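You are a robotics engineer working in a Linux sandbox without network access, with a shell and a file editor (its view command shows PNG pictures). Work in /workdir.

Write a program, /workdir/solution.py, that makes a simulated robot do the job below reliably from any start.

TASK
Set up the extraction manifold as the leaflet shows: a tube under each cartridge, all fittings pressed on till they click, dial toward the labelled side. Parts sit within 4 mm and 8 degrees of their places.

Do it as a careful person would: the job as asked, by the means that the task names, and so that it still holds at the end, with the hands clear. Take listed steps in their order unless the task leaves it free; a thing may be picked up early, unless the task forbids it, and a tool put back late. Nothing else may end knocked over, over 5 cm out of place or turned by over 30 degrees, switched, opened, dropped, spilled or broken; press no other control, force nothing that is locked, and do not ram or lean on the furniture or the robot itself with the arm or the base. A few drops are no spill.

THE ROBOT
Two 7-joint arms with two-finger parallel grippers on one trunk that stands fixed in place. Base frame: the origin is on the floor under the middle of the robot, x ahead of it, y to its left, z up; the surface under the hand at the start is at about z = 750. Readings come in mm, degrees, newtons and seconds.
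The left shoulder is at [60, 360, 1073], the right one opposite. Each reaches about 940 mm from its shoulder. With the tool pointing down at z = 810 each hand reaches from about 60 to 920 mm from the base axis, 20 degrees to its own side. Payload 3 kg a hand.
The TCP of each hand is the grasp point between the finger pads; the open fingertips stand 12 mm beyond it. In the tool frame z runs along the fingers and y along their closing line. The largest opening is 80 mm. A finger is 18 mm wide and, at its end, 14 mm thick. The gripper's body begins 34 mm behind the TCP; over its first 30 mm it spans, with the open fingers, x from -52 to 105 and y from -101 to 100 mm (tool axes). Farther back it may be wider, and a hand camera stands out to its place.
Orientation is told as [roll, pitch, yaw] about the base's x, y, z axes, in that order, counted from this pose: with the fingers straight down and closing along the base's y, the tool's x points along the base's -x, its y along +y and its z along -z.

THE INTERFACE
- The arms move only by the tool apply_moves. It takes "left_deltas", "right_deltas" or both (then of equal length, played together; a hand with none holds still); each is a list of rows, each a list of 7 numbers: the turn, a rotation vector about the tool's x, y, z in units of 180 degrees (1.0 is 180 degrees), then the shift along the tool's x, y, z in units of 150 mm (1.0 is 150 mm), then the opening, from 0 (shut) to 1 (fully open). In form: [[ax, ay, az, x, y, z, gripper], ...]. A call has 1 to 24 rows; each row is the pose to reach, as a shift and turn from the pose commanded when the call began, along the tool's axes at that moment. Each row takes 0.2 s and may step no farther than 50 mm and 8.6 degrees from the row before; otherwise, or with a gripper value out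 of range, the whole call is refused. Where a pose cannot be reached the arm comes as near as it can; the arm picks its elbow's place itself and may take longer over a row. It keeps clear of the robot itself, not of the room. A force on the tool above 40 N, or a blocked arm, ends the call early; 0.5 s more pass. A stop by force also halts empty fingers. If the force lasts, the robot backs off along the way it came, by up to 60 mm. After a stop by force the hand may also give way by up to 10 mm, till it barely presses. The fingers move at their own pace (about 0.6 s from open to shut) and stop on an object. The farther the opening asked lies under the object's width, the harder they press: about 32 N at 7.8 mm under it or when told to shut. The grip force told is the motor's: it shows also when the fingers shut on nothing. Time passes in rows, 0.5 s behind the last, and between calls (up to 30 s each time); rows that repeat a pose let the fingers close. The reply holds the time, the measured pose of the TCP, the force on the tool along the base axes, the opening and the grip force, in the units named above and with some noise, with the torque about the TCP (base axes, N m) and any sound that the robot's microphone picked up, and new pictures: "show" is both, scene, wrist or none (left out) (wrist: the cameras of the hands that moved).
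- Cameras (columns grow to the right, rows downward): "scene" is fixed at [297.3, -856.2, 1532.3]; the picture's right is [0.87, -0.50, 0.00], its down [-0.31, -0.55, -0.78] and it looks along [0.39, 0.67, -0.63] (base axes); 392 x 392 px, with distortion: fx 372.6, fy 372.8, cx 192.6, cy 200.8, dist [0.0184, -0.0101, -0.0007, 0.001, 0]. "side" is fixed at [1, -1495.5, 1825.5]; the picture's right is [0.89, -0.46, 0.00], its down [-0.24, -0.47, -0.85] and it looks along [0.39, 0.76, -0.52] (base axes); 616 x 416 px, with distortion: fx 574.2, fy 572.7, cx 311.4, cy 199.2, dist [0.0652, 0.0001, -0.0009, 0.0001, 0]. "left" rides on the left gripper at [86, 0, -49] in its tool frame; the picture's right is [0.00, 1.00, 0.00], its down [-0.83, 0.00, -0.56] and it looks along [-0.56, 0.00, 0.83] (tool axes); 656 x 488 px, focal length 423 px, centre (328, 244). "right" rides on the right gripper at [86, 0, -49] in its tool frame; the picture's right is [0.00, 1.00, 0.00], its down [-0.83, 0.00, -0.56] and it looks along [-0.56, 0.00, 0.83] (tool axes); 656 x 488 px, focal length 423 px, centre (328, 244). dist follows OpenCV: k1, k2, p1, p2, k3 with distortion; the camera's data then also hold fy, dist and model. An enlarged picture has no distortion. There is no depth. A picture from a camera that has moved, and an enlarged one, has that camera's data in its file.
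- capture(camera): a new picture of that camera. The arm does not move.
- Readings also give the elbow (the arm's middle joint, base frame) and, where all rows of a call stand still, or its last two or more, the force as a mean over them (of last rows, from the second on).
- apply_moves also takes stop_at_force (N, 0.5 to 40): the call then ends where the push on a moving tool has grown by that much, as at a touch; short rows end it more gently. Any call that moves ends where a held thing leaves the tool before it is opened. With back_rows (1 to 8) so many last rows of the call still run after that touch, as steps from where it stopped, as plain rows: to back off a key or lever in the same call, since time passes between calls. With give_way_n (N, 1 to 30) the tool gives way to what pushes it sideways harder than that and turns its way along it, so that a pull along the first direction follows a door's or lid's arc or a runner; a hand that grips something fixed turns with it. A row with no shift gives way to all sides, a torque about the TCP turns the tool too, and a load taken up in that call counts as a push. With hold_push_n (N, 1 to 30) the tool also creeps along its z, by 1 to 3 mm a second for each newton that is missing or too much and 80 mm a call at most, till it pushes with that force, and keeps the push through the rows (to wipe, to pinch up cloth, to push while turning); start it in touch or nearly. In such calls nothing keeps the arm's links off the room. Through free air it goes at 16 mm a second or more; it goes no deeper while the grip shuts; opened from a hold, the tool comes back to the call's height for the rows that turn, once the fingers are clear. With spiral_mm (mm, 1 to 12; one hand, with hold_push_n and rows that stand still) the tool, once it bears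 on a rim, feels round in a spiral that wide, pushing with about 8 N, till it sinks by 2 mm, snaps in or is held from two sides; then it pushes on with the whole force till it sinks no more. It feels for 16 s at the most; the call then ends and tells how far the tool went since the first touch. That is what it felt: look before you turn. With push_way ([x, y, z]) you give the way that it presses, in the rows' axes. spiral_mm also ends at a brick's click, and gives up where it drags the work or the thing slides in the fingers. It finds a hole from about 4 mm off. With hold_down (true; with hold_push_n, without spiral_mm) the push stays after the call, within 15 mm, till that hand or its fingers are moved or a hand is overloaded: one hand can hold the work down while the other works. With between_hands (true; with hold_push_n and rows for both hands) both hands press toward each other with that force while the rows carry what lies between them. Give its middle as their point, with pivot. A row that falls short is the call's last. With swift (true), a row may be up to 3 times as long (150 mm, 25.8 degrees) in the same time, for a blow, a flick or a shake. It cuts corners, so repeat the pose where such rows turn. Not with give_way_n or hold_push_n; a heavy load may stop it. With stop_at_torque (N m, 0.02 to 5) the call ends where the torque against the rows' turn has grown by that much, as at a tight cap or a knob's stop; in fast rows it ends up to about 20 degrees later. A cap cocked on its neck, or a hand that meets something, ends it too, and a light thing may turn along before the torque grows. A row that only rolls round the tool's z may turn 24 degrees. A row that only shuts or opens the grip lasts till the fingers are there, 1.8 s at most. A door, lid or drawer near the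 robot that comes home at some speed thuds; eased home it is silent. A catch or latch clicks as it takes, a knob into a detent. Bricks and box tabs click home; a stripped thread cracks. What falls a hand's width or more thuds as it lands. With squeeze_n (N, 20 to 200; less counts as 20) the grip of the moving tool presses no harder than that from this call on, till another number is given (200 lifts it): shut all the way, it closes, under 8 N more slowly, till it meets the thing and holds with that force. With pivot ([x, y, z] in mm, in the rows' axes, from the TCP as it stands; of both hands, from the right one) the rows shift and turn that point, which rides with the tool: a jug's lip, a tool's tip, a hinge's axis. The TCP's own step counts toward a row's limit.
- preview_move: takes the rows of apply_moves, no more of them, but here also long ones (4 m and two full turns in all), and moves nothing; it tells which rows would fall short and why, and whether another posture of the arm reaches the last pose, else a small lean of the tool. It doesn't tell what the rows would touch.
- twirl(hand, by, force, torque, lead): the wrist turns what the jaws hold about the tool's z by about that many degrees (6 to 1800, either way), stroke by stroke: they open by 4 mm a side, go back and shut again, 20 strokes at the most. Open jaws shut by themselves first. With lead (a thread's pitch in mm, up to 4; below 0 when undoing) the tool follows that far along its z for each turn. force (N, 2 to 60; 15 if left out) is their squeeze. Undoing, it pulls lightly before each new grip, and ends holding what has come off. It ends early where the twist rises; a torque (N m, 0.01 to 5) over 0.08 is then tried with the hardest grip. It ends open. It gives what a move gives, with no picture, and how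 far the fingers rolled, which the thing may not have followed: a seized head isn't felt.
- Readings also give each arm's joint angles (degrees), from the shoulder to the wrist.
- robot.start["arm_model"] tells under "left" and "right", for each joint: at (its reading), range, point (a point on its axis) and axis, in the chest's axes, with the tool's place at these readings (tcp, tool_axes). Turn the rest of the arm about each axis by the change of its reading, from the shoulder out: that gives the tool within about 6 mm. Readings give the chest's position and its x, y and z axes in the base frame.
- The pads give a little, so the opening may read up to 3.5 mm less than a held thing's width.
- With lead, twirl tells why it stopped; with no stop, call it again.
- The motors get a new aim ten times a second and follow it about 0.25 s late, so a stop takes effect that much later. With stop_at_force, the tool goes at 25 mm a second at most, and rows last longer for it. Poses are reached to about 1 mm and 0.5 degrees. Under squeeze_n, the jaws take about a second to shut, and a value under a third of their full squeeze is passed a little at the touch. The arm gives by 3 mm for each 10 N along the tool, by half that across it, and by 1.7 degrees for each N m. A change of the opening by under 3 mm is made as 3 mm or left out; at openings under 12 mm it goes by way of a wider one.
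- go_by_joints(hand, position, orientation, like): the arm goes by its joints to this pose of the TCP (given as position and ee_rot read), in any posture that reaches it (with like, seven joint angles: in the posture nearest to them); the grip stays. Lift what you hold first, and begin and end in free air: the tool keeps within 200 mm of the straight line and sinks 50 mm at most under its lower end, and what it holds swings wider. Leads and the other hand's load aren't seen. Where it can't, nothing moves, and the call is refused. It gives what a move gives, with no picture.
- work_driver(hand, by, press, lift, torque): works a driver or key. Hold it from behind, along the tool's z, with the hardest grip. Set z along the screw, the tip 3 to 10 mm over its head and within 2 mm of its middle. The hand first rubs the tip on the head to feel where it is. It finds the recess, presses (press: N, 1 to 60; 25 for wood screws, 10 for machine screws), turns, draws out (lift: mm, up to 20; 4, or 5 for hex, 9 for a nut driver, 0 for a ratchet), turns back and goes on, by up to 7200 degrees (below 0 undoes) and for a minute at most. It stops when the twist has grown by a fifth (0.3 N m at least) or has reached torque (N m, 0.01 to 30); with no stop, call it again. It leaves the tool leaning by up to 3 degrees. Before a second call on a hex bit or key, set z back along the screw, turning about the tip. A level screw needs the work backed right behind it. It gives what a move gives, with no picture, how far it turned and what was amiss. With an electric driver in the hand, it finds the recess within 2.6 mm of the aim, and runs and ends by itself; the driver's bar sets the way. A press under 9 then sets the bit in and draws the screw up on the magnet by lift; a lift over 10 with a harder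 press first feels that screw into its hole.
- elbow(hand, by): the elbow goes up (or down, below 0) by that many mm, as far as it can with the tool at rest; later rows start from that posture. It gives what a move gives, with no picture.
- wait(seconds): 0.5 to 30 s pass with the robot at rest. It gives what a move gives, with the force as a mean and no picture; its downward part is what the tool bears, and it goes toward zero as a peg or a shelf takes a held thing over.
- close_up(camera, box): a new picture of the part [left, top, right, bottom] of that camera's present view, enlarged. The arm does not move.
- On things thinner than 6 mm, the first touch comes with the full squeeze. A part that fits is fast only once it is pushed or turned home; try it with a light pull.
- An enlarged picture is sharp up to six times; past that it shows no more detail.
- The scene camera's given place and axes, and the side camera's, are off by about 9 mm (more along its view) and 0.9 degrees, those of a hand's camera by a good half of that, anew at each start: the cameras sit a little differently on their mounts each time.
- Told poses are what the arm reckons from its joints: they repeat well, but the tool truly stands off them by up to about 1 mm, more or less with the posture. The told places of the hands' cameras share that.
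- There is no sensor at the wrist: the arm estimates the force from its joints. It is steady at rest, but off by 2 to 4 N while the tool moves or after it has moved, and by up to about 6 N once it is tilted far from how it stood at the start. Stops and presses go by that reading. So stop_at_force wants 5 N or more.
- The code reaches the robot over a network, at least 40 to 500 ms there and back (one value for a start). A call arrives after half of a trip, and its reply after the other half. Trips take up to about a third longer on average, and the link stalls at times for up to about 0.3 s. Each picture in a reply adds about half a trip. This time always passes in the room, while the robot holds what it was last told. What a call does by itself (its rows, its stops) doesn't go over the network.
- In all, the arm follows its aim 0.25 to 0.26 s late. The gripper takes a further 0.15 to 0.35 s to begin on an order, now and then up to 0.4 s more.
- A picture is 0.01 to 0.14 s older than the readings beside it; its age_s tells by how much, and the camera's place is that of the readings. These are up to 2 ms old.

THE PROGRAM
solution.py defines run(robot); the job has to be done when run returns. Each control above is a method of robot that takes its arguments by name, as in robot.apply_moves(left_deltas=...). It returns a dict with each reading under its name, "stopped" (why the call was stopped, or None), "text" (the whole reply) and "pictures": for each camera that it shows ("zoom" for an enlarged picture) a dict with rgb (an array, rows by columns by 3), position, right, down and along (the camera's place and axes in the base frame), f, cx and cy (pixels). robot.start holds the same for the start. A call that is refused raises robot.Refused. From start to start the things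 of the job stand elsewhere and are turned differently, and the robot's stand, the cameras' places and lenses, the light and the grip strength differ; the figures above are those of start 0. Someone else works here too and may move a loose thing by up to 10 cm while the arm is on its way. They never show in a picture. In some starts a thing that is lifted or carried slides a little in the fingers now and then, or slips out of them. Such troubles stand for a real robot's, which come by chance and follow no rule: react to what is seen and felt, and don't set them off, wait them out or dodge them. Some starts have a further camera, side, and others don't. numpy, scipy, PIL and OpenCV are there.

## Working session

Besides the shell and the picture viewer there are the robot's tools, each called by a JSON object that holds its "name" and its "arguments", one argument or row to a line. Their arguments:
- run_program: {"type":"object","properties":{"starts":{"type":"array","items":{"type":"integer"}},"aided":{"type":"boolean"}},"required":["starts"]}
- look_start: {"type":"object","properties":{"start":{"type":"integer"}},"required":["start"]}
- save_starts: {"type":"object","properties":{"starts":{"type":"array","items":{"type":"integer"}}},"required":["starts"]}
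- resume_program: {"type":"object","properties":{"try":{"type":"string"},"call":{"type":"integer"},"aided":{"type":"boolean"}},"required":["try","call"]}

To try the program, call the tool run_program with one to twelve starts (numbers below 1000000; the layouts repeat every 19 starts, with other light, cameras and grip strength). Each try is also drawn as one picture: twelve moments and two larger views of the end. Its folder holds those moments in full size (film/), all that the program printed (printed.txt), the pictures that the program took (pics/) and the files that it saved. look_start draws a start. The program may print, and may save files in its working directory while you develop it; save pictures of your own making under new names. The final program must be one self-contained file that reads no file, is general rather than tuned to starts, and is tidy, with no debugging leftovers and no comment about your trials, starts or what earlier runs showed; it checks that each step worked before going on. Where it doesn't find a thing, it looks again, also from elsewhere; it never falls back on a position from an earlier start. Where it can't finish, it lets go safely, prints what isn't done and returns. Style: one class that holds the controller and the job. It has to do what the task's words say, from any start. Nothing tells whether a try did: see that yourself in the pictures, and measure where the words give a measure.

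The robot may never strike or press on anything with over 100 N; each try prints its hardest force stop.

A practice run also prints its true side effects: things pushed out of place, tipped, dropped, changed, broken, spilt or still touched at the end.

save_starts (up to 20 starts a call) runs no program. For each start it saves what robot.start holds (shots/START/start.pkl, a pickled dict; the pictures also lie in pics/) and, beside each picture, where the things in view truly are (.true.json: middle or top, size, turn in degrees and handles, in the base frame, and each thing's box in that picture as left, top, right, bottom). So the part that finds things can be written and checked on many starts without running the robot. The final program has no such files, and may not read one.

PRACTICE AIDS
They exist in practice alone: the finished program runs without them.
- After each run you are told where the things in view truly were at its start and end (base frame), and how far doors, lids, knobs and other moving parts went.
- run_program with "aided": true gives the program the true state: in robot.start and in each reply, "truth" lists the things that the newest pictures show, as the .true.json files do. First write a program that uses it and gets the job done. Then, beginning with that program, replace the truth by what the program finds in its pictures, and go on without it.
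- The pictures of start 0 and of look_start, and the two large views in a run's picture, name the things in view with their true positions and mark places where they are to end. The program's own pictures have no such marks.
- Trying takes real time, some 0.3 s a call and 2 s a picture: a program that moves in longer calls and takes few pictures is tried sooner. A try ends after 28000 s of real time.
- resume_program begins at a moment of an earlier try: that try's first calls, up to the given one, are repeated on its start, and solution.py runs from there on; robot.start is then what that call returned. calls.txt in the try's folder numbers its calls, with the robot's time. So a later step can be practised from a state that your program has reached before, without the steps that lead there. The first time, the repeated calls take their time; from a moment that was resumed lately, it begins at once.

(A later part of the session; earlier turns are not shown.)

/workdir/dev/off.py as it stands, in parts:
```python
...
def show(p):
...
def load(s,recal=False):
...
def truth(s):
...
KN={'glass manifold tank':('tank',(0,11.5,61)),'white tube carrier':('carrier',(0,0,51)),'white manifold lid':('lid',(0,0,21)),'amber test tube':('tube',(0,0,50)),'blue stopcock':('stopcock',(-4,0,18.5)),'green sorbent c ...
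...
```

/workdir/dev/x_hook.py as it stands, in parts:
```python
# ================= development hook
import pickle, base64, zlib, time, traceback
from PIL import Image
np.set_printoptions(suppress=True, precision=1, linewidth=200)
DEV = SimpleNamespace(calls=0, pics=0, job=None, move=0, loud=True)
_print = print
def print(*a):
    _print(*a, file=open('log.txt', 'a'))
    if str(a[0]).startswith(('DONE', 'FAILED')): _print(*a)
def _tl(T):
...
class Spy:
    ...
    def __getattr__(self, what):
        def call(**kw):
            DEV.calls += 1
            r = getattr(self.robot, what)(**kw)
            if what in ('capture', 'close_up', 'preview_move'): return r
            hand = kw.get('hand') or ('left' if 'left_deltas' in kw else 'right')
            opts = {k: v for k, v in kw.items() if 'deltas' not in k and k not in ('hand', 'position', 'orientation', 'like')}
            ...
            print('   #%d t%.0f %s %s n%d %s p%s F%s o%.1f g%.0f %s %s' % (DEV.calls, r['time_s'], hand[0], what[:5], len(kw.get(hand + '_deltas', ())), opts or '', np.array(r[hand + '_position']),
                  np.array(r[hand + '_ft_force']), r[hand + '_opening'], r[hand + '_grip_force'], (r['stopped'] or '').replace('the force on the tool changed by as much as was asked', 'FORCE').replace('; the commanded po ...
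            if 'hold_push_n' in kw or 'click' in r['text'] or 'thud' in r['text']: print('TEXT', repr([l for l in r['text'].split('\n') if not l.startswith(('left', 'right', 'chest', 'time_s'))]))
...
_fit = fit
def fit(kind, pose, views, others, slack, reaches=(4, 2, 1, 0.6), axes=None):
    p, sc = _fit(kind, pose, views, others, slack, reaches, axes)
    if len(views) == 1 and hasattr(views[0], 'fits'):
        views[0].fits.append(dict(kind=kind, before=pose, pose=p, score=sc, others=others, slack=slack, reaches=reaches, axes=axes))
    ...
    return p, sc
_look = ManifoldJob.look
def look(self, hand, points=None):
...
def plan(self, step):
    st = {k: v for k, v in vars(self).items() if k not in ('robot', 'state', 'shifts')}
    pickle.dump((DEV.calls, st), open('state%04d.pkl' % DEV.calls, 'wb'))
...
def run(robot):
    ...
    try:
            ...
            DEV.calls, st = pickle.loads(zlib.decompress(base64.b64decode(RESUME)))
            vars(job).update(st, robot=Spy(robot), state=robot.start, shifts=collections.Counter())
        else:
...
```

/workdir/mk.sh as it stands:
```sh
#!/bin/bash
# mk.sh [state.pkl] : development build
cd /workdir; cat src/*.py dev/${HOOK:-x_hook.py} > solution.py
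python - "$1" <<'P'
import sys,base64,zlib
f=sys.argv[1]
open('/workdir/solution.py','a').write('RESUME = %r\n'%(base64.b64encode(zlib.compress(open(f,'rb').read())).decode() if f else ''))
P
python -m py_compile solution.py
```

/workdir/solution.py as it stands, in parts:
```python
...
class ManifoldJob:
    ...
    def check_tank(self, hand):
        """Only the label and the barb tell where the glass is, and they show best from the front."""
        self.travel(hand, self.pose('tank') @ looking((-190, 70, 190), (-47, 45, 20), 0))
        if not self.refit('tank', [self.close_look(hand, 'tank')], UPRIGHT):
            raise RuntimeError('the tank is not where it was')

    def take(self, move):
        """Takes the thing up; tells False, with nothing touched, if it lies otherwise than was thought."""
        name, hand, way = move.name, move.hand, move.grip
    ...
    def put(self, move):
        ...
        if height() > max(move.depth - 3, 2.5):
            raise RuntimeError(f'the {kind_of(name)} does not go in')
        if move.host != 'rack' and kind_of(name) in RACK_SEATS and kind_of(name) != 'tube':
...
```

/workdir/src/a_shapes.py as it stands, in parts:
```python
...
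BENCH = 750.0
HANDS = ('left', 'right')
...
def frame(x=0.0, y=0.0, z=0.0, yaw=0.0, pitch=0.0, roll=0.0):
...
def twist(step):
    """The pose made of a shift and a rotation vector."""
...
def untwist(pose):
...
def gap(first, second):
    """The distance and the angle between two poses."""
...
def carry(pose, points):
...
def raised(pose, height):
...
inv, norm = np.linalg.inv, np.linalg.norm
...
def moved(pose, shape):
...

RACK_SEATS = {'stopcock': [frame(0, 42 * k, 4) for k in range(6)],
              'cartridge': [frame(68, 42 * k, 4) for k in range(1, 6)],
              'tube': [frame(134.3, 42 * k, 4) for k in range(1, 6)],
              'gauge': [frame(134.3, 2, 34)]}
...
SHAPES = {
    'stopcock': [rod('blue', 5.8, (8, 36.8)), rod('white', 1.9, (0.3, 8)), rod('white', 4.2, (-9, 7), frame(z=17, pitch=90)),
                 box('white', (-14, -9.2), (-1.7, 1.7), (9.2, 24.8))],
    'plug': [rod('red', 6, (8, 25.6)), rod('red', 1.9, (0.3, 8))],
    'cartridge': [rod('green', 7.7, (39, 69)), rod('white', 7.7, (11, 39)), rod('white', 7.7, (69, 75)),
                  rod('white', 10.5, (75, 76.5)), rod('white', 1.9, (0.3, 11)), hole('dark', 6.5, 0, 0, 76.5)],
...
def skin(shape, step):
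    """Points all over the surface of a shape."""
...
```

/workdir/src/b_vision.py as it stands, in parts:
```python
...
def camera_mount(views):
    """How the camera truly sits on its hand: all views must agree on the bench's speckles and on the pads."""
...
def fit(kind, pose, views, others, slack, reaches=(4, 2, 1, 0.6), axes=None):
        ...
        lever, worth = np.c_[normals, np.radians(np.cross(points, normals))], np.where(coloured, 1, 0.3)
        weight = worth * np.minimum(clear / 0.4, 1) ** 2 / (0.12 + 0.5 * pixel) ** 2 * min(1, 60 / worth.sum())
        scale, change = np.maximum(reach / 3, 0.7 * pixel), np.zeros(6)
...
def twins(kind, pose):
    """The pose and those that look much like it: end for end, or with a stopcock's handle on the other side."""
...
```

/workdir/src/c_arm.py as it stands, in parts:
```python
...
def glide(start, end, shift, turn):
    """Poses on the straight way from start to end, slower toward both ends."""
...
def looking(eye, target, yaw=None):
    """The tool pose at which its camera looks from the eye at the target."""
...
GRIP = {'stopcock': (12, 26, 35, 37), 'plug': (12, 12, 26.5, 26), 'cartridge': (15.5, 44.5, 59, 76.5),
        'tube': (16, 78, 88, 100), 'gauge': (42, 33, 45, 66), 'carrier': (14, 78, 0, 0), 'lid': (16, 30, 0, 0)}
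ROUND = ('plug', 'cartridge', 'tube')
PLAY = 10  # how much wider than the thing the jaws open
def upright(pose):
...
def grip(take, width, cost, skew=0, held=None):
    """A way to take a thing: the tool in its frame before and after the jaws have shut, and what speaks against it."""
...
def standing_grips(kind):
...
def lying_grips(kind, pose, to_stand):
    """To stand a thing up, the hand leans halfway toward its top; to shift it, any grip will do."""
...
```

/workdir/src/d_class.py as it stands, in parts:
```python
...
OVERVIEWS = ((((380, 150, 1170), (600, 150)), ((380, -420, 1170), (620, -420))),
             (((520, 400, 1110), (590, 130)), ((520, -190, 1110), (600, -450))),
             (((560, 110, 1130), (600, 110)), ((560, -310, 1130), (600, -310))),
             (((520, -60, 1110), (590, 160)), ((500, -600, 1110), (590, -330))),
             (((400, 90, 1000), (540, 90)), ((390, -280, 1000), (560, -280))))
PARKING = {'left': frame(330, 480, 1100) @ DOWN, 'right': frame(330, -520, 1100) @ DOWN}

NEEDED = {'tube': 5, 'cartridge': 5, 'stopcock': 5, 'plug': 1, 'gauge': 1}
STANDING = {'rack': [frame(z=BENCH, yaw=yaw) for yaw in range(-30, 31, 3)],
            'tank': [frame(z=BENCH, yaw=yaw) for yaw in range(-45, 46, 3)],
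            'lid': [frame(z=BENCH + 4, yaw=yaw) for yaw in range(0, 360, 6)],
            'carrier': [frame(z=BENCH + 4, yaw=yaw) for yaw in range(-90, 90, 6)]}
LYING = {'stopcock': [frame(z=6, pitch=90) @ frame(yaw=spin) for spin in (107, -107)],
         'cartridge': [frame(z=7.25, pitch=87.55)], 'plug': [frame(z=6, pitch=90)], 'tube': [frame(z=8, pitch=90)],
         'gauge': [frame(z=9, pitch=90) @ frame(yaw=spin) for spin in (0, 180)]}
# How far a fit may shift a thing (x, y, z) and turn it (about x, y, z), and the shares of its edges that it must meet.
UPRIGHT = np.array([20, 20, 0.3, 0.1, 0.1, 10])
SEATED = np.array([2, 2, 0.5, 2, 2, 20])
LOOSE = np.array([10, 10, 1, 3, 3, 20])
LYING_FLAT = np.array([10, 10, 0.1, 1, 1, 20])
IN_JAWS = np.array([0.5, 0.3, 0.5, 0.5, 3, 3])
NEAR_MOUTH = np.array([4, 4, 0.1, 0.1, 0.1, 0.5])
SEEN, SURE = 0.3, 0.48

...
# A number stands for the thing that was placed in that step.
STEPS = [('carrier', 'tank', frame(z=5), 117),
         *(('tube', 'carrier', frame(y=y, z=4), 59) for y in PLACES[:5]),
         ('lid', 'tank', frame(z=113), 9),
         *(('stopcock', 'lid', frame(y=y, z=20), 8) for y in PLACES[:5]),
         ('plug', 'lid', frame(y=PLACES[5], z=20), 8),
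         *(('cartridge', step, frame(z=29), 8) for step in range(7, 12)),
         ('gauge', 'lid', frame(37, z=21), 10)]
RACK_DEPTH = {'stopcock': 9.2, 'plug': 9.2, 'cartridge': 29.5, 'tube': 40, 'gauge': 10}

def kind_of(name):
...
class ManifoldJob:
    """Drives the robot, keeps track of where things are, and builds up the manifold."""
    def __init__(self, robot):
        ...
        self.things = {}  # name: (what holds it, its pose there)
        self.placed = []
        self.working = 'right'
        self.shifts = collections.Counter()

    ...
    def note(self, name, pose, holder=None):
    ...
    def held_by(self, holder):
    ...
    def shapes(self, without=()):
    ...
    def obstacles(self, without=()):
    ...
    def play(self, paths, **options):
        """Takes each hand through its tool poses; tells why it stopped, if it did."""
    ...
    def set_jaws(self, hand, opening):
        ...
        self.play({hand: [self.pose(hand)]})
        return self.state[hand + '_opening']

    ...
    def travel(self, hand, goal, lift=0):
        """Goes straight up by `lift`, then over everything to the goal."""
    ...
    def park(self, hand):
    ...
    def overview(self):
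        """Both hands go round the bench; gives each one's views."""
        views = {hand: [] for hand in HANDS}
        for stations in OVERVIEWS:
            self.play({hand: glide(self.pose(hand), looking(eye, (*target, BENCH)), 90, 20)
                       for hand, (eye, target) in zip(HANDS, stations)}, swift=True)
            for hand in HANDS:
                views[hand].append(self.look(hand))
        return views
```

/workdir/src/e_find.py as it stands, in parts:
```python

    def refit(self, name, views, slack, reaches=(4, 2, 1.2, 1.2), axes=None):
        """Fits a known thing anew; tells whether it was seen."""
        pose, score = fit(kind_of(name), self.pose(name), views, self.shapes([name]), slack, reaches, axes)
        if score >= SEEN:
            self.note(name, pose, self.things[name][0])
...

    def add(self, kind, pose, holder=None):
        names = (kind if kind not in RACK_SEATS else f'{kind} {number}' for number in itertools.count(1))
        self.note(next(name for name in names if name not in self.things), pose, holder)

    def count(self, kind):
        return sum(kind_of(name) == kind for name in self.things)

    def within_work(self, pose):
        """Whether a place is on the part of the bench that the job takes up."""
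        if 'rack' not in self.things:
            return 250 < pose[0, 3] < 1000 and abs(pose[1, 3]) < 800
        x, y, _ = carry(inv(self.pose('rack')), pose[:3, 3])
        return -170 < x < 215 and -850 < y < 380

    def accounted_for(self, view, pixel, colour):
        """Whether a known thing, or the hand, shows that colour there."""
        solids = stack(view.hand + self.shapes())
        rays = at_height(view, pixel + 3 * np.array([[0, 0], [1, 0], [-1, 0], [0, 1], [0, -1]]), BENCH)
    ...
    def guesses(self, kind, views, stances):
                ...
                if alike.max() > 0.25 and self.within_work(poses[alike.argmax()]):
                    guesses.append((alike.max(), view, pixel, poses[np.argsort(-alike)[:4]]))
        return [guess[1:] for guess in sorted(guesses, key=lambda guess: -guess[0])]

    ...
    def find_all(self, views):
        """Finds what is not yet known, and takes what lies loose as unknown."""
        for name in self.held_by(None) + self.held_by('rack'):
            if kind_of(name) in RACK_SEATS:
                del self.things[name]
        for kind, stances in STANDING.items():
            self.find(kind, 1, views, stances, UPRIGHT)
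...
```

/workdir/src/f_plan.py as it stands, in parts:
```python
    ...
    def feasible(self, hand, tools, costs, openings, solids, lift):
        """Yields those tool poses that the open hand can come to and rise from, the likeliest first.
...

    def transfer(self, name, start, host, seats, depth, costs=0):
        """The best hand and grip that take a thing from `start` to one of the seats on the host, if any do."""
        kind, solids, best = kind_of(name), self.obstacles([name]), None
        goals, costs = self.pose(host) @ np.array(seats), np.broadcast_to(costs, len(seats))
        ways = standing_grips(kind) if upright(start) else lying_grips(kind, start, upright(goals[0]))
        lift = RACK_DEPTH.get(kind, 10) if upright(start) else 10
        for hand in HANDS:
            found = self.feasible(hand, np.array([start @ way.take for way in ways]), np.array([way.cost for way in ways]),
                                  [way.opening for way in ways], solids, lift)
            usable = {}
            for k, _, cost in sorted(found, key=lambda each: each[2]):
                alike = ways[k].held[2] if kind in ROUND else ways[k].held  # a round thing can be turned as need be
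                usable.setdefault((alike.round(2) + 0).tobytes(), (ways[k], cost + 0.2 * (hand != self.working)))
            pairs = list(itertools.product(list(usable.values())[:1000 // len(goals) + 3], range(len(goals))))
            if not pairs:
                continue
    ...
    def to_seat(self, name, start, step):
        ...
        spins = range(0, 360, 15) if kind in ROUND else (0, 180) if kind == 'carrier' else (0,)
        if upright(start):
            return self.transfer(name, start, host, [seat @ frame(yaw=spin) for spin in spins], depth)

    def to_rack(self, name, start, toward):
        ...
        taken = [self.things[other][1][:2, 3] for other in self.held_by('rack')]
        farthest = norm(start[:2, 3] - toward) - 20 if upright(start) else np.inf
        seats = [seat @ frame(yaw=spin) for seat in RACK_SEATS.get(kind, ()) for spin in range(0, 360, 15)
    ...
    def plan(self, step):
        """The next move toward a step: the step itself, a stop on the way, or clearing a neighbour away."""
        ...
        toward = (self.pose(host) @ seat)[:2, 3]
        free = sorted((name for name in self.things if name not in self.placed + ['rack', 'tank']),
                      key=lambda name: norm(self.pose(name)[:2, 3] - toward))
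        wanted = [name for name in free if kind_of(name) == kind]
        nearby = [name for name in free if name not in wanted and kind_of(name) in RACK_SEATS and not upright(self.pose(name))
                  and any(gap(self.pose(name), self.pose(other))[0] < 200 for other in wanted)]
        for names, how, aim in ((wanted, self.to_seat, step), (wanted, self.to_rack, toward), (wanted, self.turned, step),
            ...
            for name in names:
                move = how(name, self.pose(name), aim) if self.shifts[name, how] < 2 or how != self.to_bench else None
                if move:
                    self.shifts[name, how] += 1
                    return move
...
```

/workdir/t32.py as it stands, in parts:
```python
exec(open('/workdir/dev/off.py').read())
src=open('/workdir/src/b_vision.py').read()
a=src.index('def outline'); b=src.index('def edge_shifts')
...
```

View /workdir/v.png

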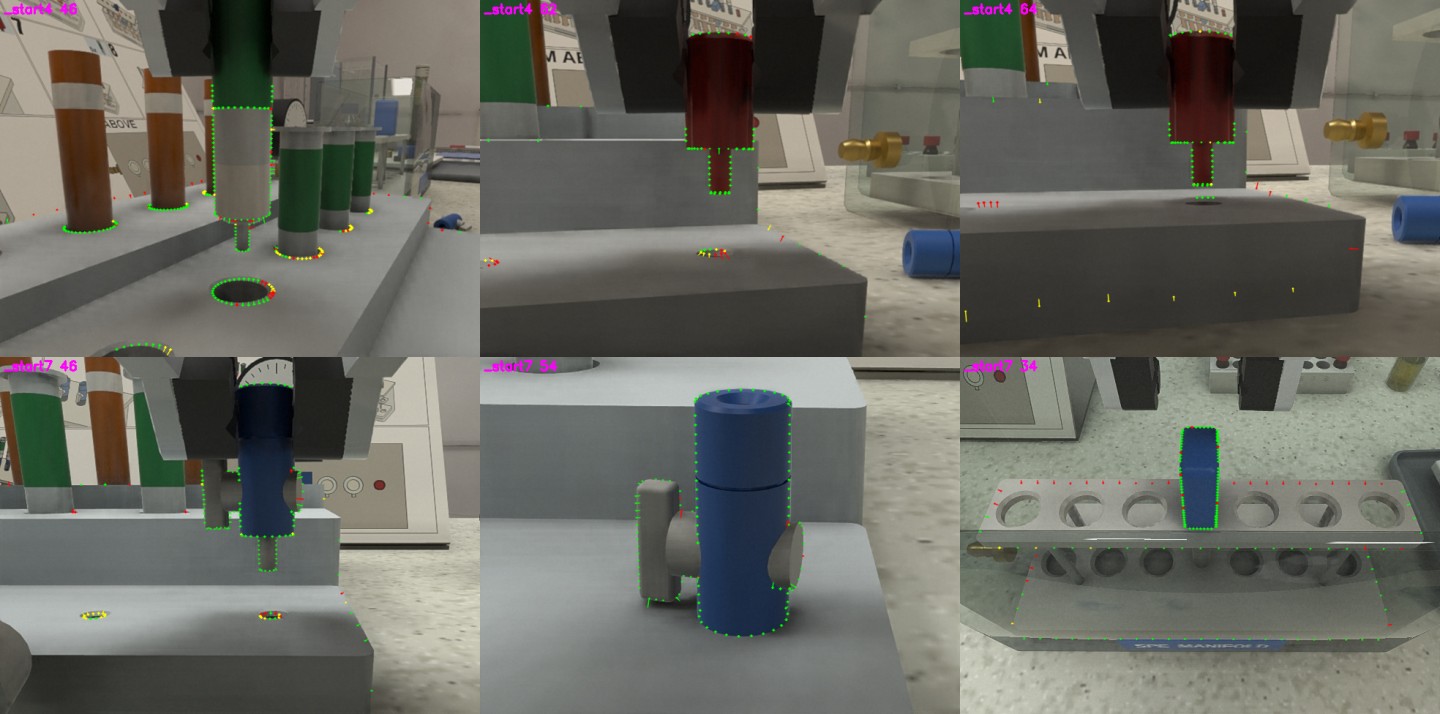

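```bash
cd /workdir && python - <<'E'
def sub(p,*pairs):
    s=open(p).read()
    for a,b in pairs:
        assert a in s,(p,a)
        s=s.replace(a,b)
    open(p,'w').write(s)
sub('src/b_vision.py',("* min(1, 60 / worth.sum())","* min(1, 5 * len(found) / worth.sum())"),
    ("reaches=(4, 2, 1, 0.6), axes=None","reaches=(4, 2, 1.2, 1.2), axes=None"))
sub('src/a_shapes.py',("'stopcock': [frame(0, 42 * k, 4)","'stopcock': [frame(0, 42 * k, 5)"))
sub('src/d_class.py',("'stopcock': 9.2, 'plug': 9.2","'stopcock': 8, 'plug': 8"),("frame(z=5), 117)","frame(z=8), 114)"),
    ("range(-90, 90, 6)]}","range(-90, 90, 10)]}"),
    ("LYING_FLAT = np.array([10, 10, 0.1, 1, 1, 20])\nIN_JAWS = np.array([0.5, 0.3, 0.5, 0.5, 3, 3])\nNEAR_MOUTH = np.array([4, 4, 0.1, 0.1, 0.1, 0.5])",
     "IN_JAWS = np.array([0.4, 0.3, 1.5, 0.5, 2, 3])\nSLID = np.array([5, 0.3, 5, 0.5, 15, 10])\nNEAR_MOUTH = np.array([1.2, 1.2, 0.5, 0.05, 0.05, 0.3])"),
    ("SEATED = np.array([2, 2, 0.5, 2, 2, 20])\nLOOSE = np.array([10, 10, 1, 3, 3, 20])","SEATED = np.array([1.2, 1.2, 0.4, 1, 1, 20])\nLOOSE = np.array([10, 10, 0.3, 1.5, 1.5, 20])"),
    ("UPRIGHT = np.array([20, 20, 0.3, 0.1, 0.1, 10])","UPRIGHT = np.array([20, 20, 0.2, 0.05, 0.05, 10])"),
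    ("        self.placed = []\n","        self.placed = {}  # step: name\n"),
    ("        self.shifts = collections.Counter()","        self.tries = collections.Counter()"),
    ("""            for hand in HANDS:
                views[hand].append(self.look(hand))
        return views
""","""            for hand in HANDS:
                views[hand].append(self.look(hand))
        return views
"""),
    ("""        for stations in OVERVIEWS:
            self.play({hand: glide(self.pose(hand), looking(eye, (*target, BENCH)), 90, 20)
                       for hand, (eye, target) in zip(HANDS, stations)}, swift=True)
""","""        for stations in OVERVIEWS[:-1] if self.placed else OVERVIEWS:
            self.play({hand: glide(self.pose(hand), looking(eye, (*target, BENCH)), 90, 20)
                       for hand, (eye, target) in zip(HANDS, stations)}, swift=True)
"""))
sub('src/e_find.py',("poses[np.argsort(-alike)[:4]]","poses[np.argsort(-alike)[:18 if kind == 'carrier' else 4]]"),
    ('''    def refit(self, name, views, slack, reaches=(4, 2, 1.2, 1.2), axes=None):
        """Fits a known thing anew; tells whether it was seen."""
        pose, score = fit(kind_of(name), self.pose(name), views, self.shapes([name]), slack, reaches, axes)
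''','''    def refit(self, name, views, slack):
        """Fits a known thing anew; tells whether it was seen."""
        pose, score = fit(kind_of(name), self.pose(name), views, self.shapes([name]), slack)
'''),
    ('''    def add(self, kind, pose, holder=None):
        names = (kind if kind not in RACK_SEATS else f'{kind} {number}' for number in itertools.count(1))
        self.note(next(name for name in names if name not in self.things), pose, holder)

    def count(self, kind):
        return sum(kind_of(name) == kind for name in self.things)
''','''    def add(self, kind, pose, holder=None):
        names = (f'{kind} {number}' for number in itertools.count(1))
        self.note(next(name for name in names if name not in self.things) if kind in NEEDED else kind, pose, holder)

    def forget(self, name):
        """A small thing is struck off; a big one, with what it holds, is put out of sight till it is found again."""
        self.placed = {step: other for step, other in self.placed.items() if other != name}
        if kind_of(name) in NEEDED:
            for other in self.held_by(name):
                self.forget(other)
            del self.things[name]
        else:
            self.things[name] = None, NOWHERE

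    def count(self, kind):
        return sum(kind_of(name) == kind and pose is not NOWHERE for name, (_, pose) in self.things.items())
'''),
    ('''        """Finds what is not yet known, and takes what lies loose as unknown."""
        for name in self.held_by(None) + self.held_by('rack'):
            if kind_of(name) in RACK_SEATS:
                del self.things[name]
''','''        """Finds what is not yet known, and what lies loose or in the rack anew."""
        for name in self.held_by(None) + self.held_by('rack'):
            if kind_of(name) in NEEDED or name != 'rack' and not self.refit(name, views, UPRIGHT):
                self.forget(name)
'''))
sub('src/d_class.py',("NEEDED = {","NOWHERE = frame(9000)\nNEEDED = {"))
sub('src/f_plan.py',('''    def transfer(self, name, start, host, seats, depth, costs=0):
        """The best hand and grip that take a thing from `start` to one of the seats on the host, if any do."""
        kind, solids, best = kind_of(name), self.obstacles([name]), None
        goals, costs = self.pose(host) @ np.array(seats), np.broadcast_to(costs, len(seats))
        ways = standing_grips(kind) if upright(start) else lying_grips(kind, start, upright(goals[0]))
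        lift = RACK_DEPTH.get(kind, 10) if upright(start) else 10
        for hand in HANDS:
            found = self.feasible(hand, np.array([start @ way.take for way in ways]), np.array([way.cost for way in ways]),
                                  [way.opening for way in ways], solids, lift)
            usable = {}
            for k, _, cost in sorted(found, key=lambda each: each[2]):
                alike = ways[k].held[2] if kind in ROUND else ways[k].held  # a round thing can be turned as need be
                usable.setdefault((alike.round(2) + 0).tobytes(), (ways[k], cost + 0.2 * (hand != self.working)))
            pairs = list(itertools.product(list(usable.values())[:1000 // len(goals) + 3], range(len(goals))))
''','''    def grips(self, hand, name, start, to_stand, lift):
        """The grips by which the hand can take a thing at `start`, or the one that it has, with their costs."""
        kind, (holder, held), usable = kind_of(name), self.things[name], {}
        if holder in HANDS:
            return [(grip(inv(held), self.state[hand + '_opening'] + 1, 0), 0)] if holder == hand else []
        ways = standing_grips(kind) if upright(start) else lying_grips(kind, start, to_stand)
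        found = self.feasible(hand, np.array([start @ way.take for way in ways]), np.array([way.cost for way in ways]),
                              [way.opening for way in ways], self.obstacles([name]), lift)
        for k, _, cost in sorted(found, key=lambda each: each[2]):
            alike = ways[k].held[2] if kind in ROUND else ways[k].held  # a round thing can be turned as need be
            usable.setdefault((alike.round(2) + 0).tobytes(), (ways[k], cost + 0.2 * (hand != self.working)))
        return list(usable.values())

    def transfer(self, name, start, host, seats, depth, costs=0):
        """The best hand and grip that take a thing from `start` to one of the seats on the host, if any do."""
        solids, best = self.obstacles([name]), None
        goals, costs = self.pose(host) @ np.array(seats), np.broadcast_to(costs, len(seats))
        lift = RACK_DEPTH.get(kind_of(name), 10) if self.things[name][0] == 'rack' else 10
        for hand in HANDS:
            usable = self.grips(hand, name, start, upright(goals[0]), lift)
            pairs = list(itertools.product(usable[:1000 // len(goals) + 3], range(len(goals))))
'''),
("""        if upright(start):
            return self.transfer(name, start, host, [seat""","""        if upright(start) and kind_of(name) == kind:
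            return self.transfer(name, start, host, [seat"""),
("farthest = norm(start[:2, 3] - toward) - 20 if upright(start) else np.inf","farthest = norm(start[:2, 3] - toward) - 20 if self.things[name][0] == 'rack' else np.inf"),
("""        if upright(start):
            return None
""","""        if upright(start) or kind not in LYING:
            return None
"""),
("self.placed + ['rack', 'tank']","[*self.placed.values(), 'rack', 'tank']"),
("""        wanted = [name for name in free if kind_of(name) == kind]
""","""        wanted = self.held_by(self.working) or [name for name in free if kind_of(name) == kind and self.count(kind)]
"""),
("self.shifts[name, how] < 2","self.tries[name, how] < 2"),("self.shifts[name, how] += 1","self.tries[name, how] += 1"),
("if name not in wanted and kind_of(name) in RACK_SEATS and not upright(self.pose(name))\n                  and any(gap(self.pose(name), self.pose(other))[0] < 200 for other in wanted)]",
 "if name not in wanted and kind_of(name) in RACK_SEATS and not upright(self.pose(name))\n                  and any(gap(self.pose(name), self.pose(other))[0] < 200 and not upright(self.pose(other)) for other in wanted)]"),
)
sub('dev/x_hook.py',("'state', 'shifts')","'state', 'tries')"),("shifts=collections.Counter()","tries=collections.Counter()"),("reaches=(4, 2, 1, 0.6)","reaches=(4, 2, 1.2, 1.2)"),
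("if len(views) == 1 and hasattr(views[0], 'fits'):","if hasattr(views[-1], 'fits') and not DEV.quiet:\n        views = views[-1:]"),("loud=True","quiet=False"),
("_look = ManifoldJob.look","""_best_fit = best_fit
def best_fit(kind, poses, *how):
    if len(poses) <= 4: return _best_fit(kind, poses, *how)
    DEV.quiet = True
    res = [fit(kind, pose, *how) for pose in poses]
    DEV.quiet = False
    return fit(kind, poses[max(range(len(res)), key=lambda k: res[k][1])], *how)
_recover = ManifoldJob.recover
def recover(self):
    print('TROUBLE step %d call %d' % (len(self.placed), DEV.calls), repr(sys.exc_info()[1])[:150].replace('RuntimeError', ''))
    _recover(self)
    print('  found', {k: self.count(k) for k in [*NEEDED, *STANDING]})
ManifoldJob.recover = recover
_look = ManifoldJob.look"""),("import pickle,","import sys, pickle,"),("(('DONE', 'FAILED'))","(('DONE', 'FAILED', 'TROUBLE'))"),
("            vars(job).update(","            st['things'] = {k: (h, NOWHERE if p[0, 3] > 8000 else p) for k, (h, p) in st['things'].items()}\n            vars(job).update("))
E
cat > src/g_work.py <<'E'

    # ---- handling

    def close_look(self, hand, name, more=()):
        return self.look(hand, np.vstack([skin(moved(self.pose(name), SHAPES[kind_of(name)]), 50), *more]))

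    def check_tank(self, hand):
        """Only the label and the barb tell where the glass is, and they show best from the front."""
        self.travel(hand, self.pose('tank') @ looking((-190, 70, 190), (-47, 45, 20), 0))
        if not self.refit('tank', [self.close_look(hand, 'tank')], UPRIGHT):
            raise RuntimeError('the tank is not where it was')

    def check_at_rest(self, hand, name):
        """Looks closely where a thing stands or lies."""
        kind, pose = kind_of(name), self.pose(name)
        if upright(pose):
            seen = self.refit(name, [self.close_look(hand, name)], SEATED if kind in NEEDED else UPRIGHT)
        else:
            poses = twins(kind, pose)
            view = self.close_look(hand, name, [carry(each, [(0, 0, 0), (0, 0, GRIP[kind][3])]) for each in poses])
            pose, score = best_fit(kind, poses, [view], self.shapes([name]), LOOSE, (6, 4, 2, 1.2, 1.2))
            self.note(name, pose)
            seen = score >= SEEN
        if not seen:
            self.forget(name)
            raise RuntimeError(f'the {kind} is not where it should be')

    def check_in_jaws(self, hand, name, view):
        """Looks how a thing sits in the jaws; it may have slid or turned between the pads."""
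        kind, tool, others = kind_of(name), self.pose(hand), self.shapes([name])
        pose, score = fit(kind, self.pose(name), [view], others, IN_JAWS, axes=tool)
        if score < FIRM:
            slid = [tool @ frame(x, 0, z, pitch=pitch) @ self.things[name][1]
                    for x in (-6, 0, 6) for z in (-3, 3, 9) for pitch in range(-45, 46, 15)]
            other, better = best_fit(kind, slid, [view], others, SLID, (5, 3, 2, 1.2), tool)
            if better > score + 0.1:
                pose, score = other, better
        if score < SEEN:
            raise RuntimeError(f'the {kind} is not seen in the jaws')
        self.note(name, pose, hand)

    def take(self, move):
        """Takes the thing up; tells False, with nothing touched, if it lies otherwise than was thought."""
        name, hand, way = move.name, move.hand, move.grip
        if hand != self.working:
            self.park(self.working)
        self.working, self.opening[hand] = hand, way.opening
        if move.host == 'tank':
            self.check_tank(hand)
        planned = self.pose(name) @ way.take
        self.travel(hand, planned @ frame(z=-60))
        self.check_at_rest(hand, name)
        tool = self.pose(name) @ way.take
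        if np.any(np.greater(gap(tool, planned), (4, 8))):
            return False
        tool = frame(*tool[:2, 3], planned[2, 3], untwist(tool @ inv(planned))[5]) @ frame(*-planned[:3, 3]) @ planned
        if self.move(hand, tool @ frame(z=-25), 20) or self.move(hand, tool, 8, stop_at_force=10):
            self.move(hand, tool @ frame(z=-60))
            raise RuntimeError(f'the hand met something on its way to the {kind_of(name)}')
        off = untwist(inv(self.pose(hand)) @ self.pose(name) @ way.take)
        if not -4.5 < self.set_jaws(hand, 0) - way.width < 2:
            self.set_jaws(hand, way.opening)
            self.move(hand, tool @ frame(z=-60))
            raise RuntimeError(f'the {kind_of(name)} was missed')
        self.things[name] = hand, twist(off * [1, 0, 1, 0, 1, 0]) @ inv(way.held)
        return True

    def holding(self, move, seat, height):
        """The tool pose that holds the thing so high over its seat."""
        return raised(seat, height) @ inv(self.things[move.name][1])

    def aim(self, move):
        """Brings the thing just over the mouth, looking from two heights; gives its seat as it shows from there."""
        name, hand, host = move.name, move.hand, move.host
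        seat, views = self.pose(host) @ move.seat, []
        mouth = frame(*raised(seat, move.depth)[:3, 3])
        self.travel(hand, self.holding(move, seat, move.depth + (45 if host == 'rack' else 15)), move.lift)
        for look in range(2):
            if look:
                self.move(hand, self.holding(move, seat, move.depth + 4), 15)
            views.append(self.close_look(hand, name, [carry(mouth, list(itertools.product((-15, 15), (-35, 35), [0])))]))
            self.check_in_jaws(hand, name, views[-1])
            if np.any(np.greater(gap(inv(self.things[name][1]), move.grip.held), (4, 5))):
                return None
            views[-1].hand += moved(self.pose(name), SHAPES[kind_of(name)])
            if move.depth and host not in ('tank', 'carrier'):
                pose, score = fit(kind_of(host), self.pose(host), views, self.shapes([name, host]), NEAR_MOUTH, axes=mouth)
                if score >= SEEN:
                    seat = pose @ move.seat
                elif host != 'rack':
                    raise RuntimeError(f'the {kind_of(host)} is not where it was')
        return seat

    def insert(self, move, seat):
        """Lowers the thing into its seat; if it bears on the rim, it feels round for the way in."""
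        name, hand = move.name, move.hand

        def is_in():
            print('  height', round(self.pose(name)[2, 3] - seat[2, 3], 1))
            return self.pose(name)[2, 3] - seat[2, 3] < max(move.depth - 3, 3)

        self.move(hand, self.holding(move, seat, -2), 8, stop_at_force=8)
        if not is_in() and move.depth:
            self.play({hand: [self.pose(hand)] * 4}, hold_push_n=8, spiral_mm=4, push_way=(-self.pose(hand)[2, :3]).tolist())
            self.ease(hand)
            if is_in():
                self.move(hand, raised(self.pose(hand), seat[2, 3] - 2 - self.pose(name)[2, 3]), 8, stop_at_force=8)
        if not is_in():
            self.move(hand, self.holding(move, seat, move.depth + 15))
            raise RuntimeError(f'the {kind_of(name)} does not go in')

    def ease(self, hand):
        """Takes back the push that the arm, like a spring, still holds."""
        if self.state[hand + '_ft_force'][2] > 4:
            self.move(hand, raised(self.pose(hand), 0.3 * self.state[hand + '_ft_force'][2]))

    def put(self, move):
        """Brings the held thing to its seat and lets go; tells False, still holding it, if it has slid in the jaws."""
        name, hand = move.name, move.hand
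        seat = self.aim(move)
        if seat is None:
            return False
        self.insert(move, seat)
        if move.host != 'rack' and kind_of(name) in FITTINGS:
            self.move(hand, raised(self.pose(hand), seat[2, 3] - 10 - self.pose(name)[2, 3]), 2, stop_at_force=28)
            print('  height', round(self.pose(name)[2, 3] - seat[2, 3], 1))
        self.ease(hand)
        self.things[name] = move.host, move.seat
        self.set_jaws(hand, round(move.grip.width) + PLAY)
        self.move(hand, raised(self.pose(hand), 45), 20)
        self.check_at_rest(hand, name)
        return True

    # ---- the whole job

    def survey(self):
        views = self.overview()
        for hand in HANDS if not self.things else ():
            self.mount[hand] = camera_mount(views[hand])
        self.find_all([view for pair in zip(*views.values()) for view in pair])
        self.park('left' if self.working == 'right' else 'right')

    def recover(self):
        """After a setback: strikes off what has left the jaws, and looks the bench over again."""
        hand = self.working
        for name in self.held_by(hand):
            if self.state[hand + '_opening'] < 5:
                self.forget(name)
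        if not self.held_by(hand):
            self.travel(hand, PARKING[hand], 30)
            self.opening = dict.fromkeys(HANDS, 80)
            self.survey()

    def build(self):
        setbacks = 0
        while len(self.placed) < len(STEPS):
            step = min(set(range(len(STEPS))) - set(self.placed))
            kind, host, seat, depth = STEPS[step]
            host = self.placed.get(host, host)
            try:
                move = self.plan((kind, host, seat, depth))
                if (self.held_by(move.hand) or self.take(move)) and self.put(move) and move.host == host:
                    self.placed[step] = move.name
            except RuntimeError:
                setbacks += 1
                if setbacks > 3:
                    raise
                self.recover()


def run(robot):
    job = ManifoldJob(robot)
    job.survey()
    job.build()
E
sed -i "s/^SEEN, SURE = 0.3, 0.48/SEEN, SURE, FIRM = 0.3, 0.48, 0.62/; s/^RACK_DEPTH = /FITTINGS = ('stopcock', 'plug', 'cartridge', 'gauge')\nRACK_DEPTH = /" src/d_class.py
cat > t11.py <<'E'
exec(open('/workdir/dev/off.py').read())
for s in map(int,sys.argv[1:]):
    job,V=load(s,"RECAL" in os.environ)
    t0=time.time(); job.find_all(V); t=time.time()-t0
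    sc={n:fit(kind_of(n),job.pose(n),V,job.shapes([n]),UPRIGHT*0+.01,(1.5,))[1] for n in job.things}
    out=[]
    for tr in truth(s):
        k,c=KN[tr['name']]
        P=[job.pose(n) for n in job.things if kind_of(n)==k]
        if not P: out.append('NO '+k); continue
        p=min(P,key=lambda p:norm(carry(p,c)-tr['centre'])); e=carry(p,c)-tr['centre']
        if norm(e)>2.2: out.append('%s %.1f,%.1f,%.1f'%(k[:3],*e))
    print(s,'t%.0f'%t,{k:job.count(k) for k in NEEDED if job.count(k)!=NEEDED[k]},' '.join('%s:%.2f'%(n,x) for n,x in sc.items() if x<0.45),'|',' '.join(out),flush=True)
    pickle.dump(job.things,open(f'dev/th{s}.pkl','wb'))
E
export OMP_NUM_THREADS=1 OPENBLAS_NUM_THREADS=1; ./mk.sh; (timeout 560 python t11.py 0 1 2 3 4 5 6 7 8 9 > o1.txt 2>&1 & timeout 560 python t11.py 10 11 12 13 14 15 16 17 18 > o2.txt 2>&1; wait); cat o1.txt o2.txt
```

```text
0 t17 {} stopcock 5:0.40 | car -1.4,-2.2,0.0 lid -2.0,-2.4,0.0
1 t12 {}  | 
2 t16 {} tank:0.44 stopcock 5:0.42 | 
3 t27 {} tank:0.34 cartridge 3:0.44 tube 1:0.43 tube 2:0.42 tube 3:0.43 tube 4:0.45 tube 5:0.45 gauge 1:0.44 cartridge 5:0.40 stopcock 5:0.41 | tub 1.4,1.7,0.2 tub 1.5,1.8,0.1 tub 1.6,1.8,0.1 tub 1.8,1.8,0.2 tub 1.9,1.7,0.2 sto 2.9,1.3,-0.3 sto 2.8,0.6,-0.2 sto 2.0,1.3,-0.2
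4 t15 {}  | 
5 t8 {} tank:0.41 | 
6 t14 {} carrier:0.39 | 
7 t13 {} gauge 1:0.42 cartridge 5:0.41 | car -0.6,-0.3,-4.0
8 t16 {} stopcock 5:0.43 | 
9 t13 {}  | car -0.5,-0.2,-4.0
10 t9 {}  | 
11 t14 {} carrier:0.44 | 
12 t15 {}  | sto -6.6,-1.9,-2.2
13 t12 {}  | 
14 t10 {}  | tan 1.4,2.5,-0.0 tub 1.5,1.7,0.2 tub 1.7,1.9,0.1 sto 8.2,2.3,-0.1 sto 2.5,1.7,-0.3
15 t13 {} cartridge 5:0.42 | lid 1.0,-2.2,-0.0 car -0.2,-1.4,1.8
16 t21 {} stopcock 5:0.45 | 
17 t10 {}  | 
18 t10 {}  | 
```

```bash
cd /workdir && cat > t34.py <<'E'
exec(open('/workdir/dev/off.py').read())
for s in (7,9,15):
    th=pickle.load(open(f'dev/th{s}.pkl','rb')); print(show(th['carrier'][1]),[t['centre'] for t in truth(s) if 'carrier' in t['name']])
for s in (3,14,0,4):
    job,V=load(s); print(s,[untwist(job.mount[h]) for h in HANDS], show(pickle.load(open(f'dev/th{s}.pkl','rb'))['rack'][1]))
E
python t34.py
```

```text
 634.1 -558.4  754.0 lean   0.0 to  -50.9  x-axis    2.4/ -0.0 [[635.0, -558.0, 805.0]]
 582.0 -645.3  754.0 lean   0.0 to  130.8  x-axis   19.2/  0.0 [[582.0, -645.0, 805.0]]
 533.6 -402.2  754.0 lean   0.0 to    7.6  x-axis    9.2/ -0.0 [[533.0, -401.0, 805.0]]
3 [array([-6.71,  2.3 ,  3.88,  0.15, -0.06, -0.27]), array([ 4.29, -2.01,  0.79,  0.4 ,  0.1 , -0.05])]  563.8   35.3  750.0 lean   0.0 to  -76.1  x-axis    0.2/ -0.0
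14 [array([ 4.28, -5.95, -1.88,  0.21,  0.5 , -0.01]), array([ 3.09, -2.78,  8.1 , -0.6 ,  0.17,  0.39])]  663.3   35.6  750.0 lean   0.0 to  -62.7  x-axis    0.1/ -0.0
0 [array([-2.48,  4.97,  7.44,  0.08,  0.12, -0.72]), array([ 1.32,  1.76, 17.38, -0.15, -0.08, -0.05])]  662.2  -16.2  750.0 lean   0.0 to  -59.6  x-axis   -0.1/ -0.0
4 [array([-2.64, -1.54,  4.65,  0.21, -0.09, -0.07]), array([-1.68,  1.85, -4.16, -0.21, -0.24, -0.36])]  461.9  -16.2  750.0 lean   0.0 to  131.0  x-axis    0.1/  0.0
```

```bash
cd /workdir && cat > ed.py <<'E'
def sub(p,*pairs):
    s=open(p).read()
    for a,b in pairs:
        assert a in s,(p,a)
        s=s.replace(a,b)
    open(p,'w').write(s)
E
python - <<'E'
from ed import sub
sub('src/d_class.py',("NEAR_MOUTH = np.array([1.2, 1.2, 0.5","NEAR_MOUTH = np.array([2, 2, 0.5"),("LOOSE = np.array([10, 10, 0.3, 1.5, 1.5, 20])","LOOSE = np.array([10, 10, 1, 3, 3, 20])"))
sub('src/g_work.py',("LOOSE, (6, 4, 2, 1.2, 1.2)","LOOSE * [1, 1, 0.2, 0.5, 0.5, 1], (6, 4, 2, 1.2, 1.2)"))
E
./mk.sh
```

```text
(no output)
```

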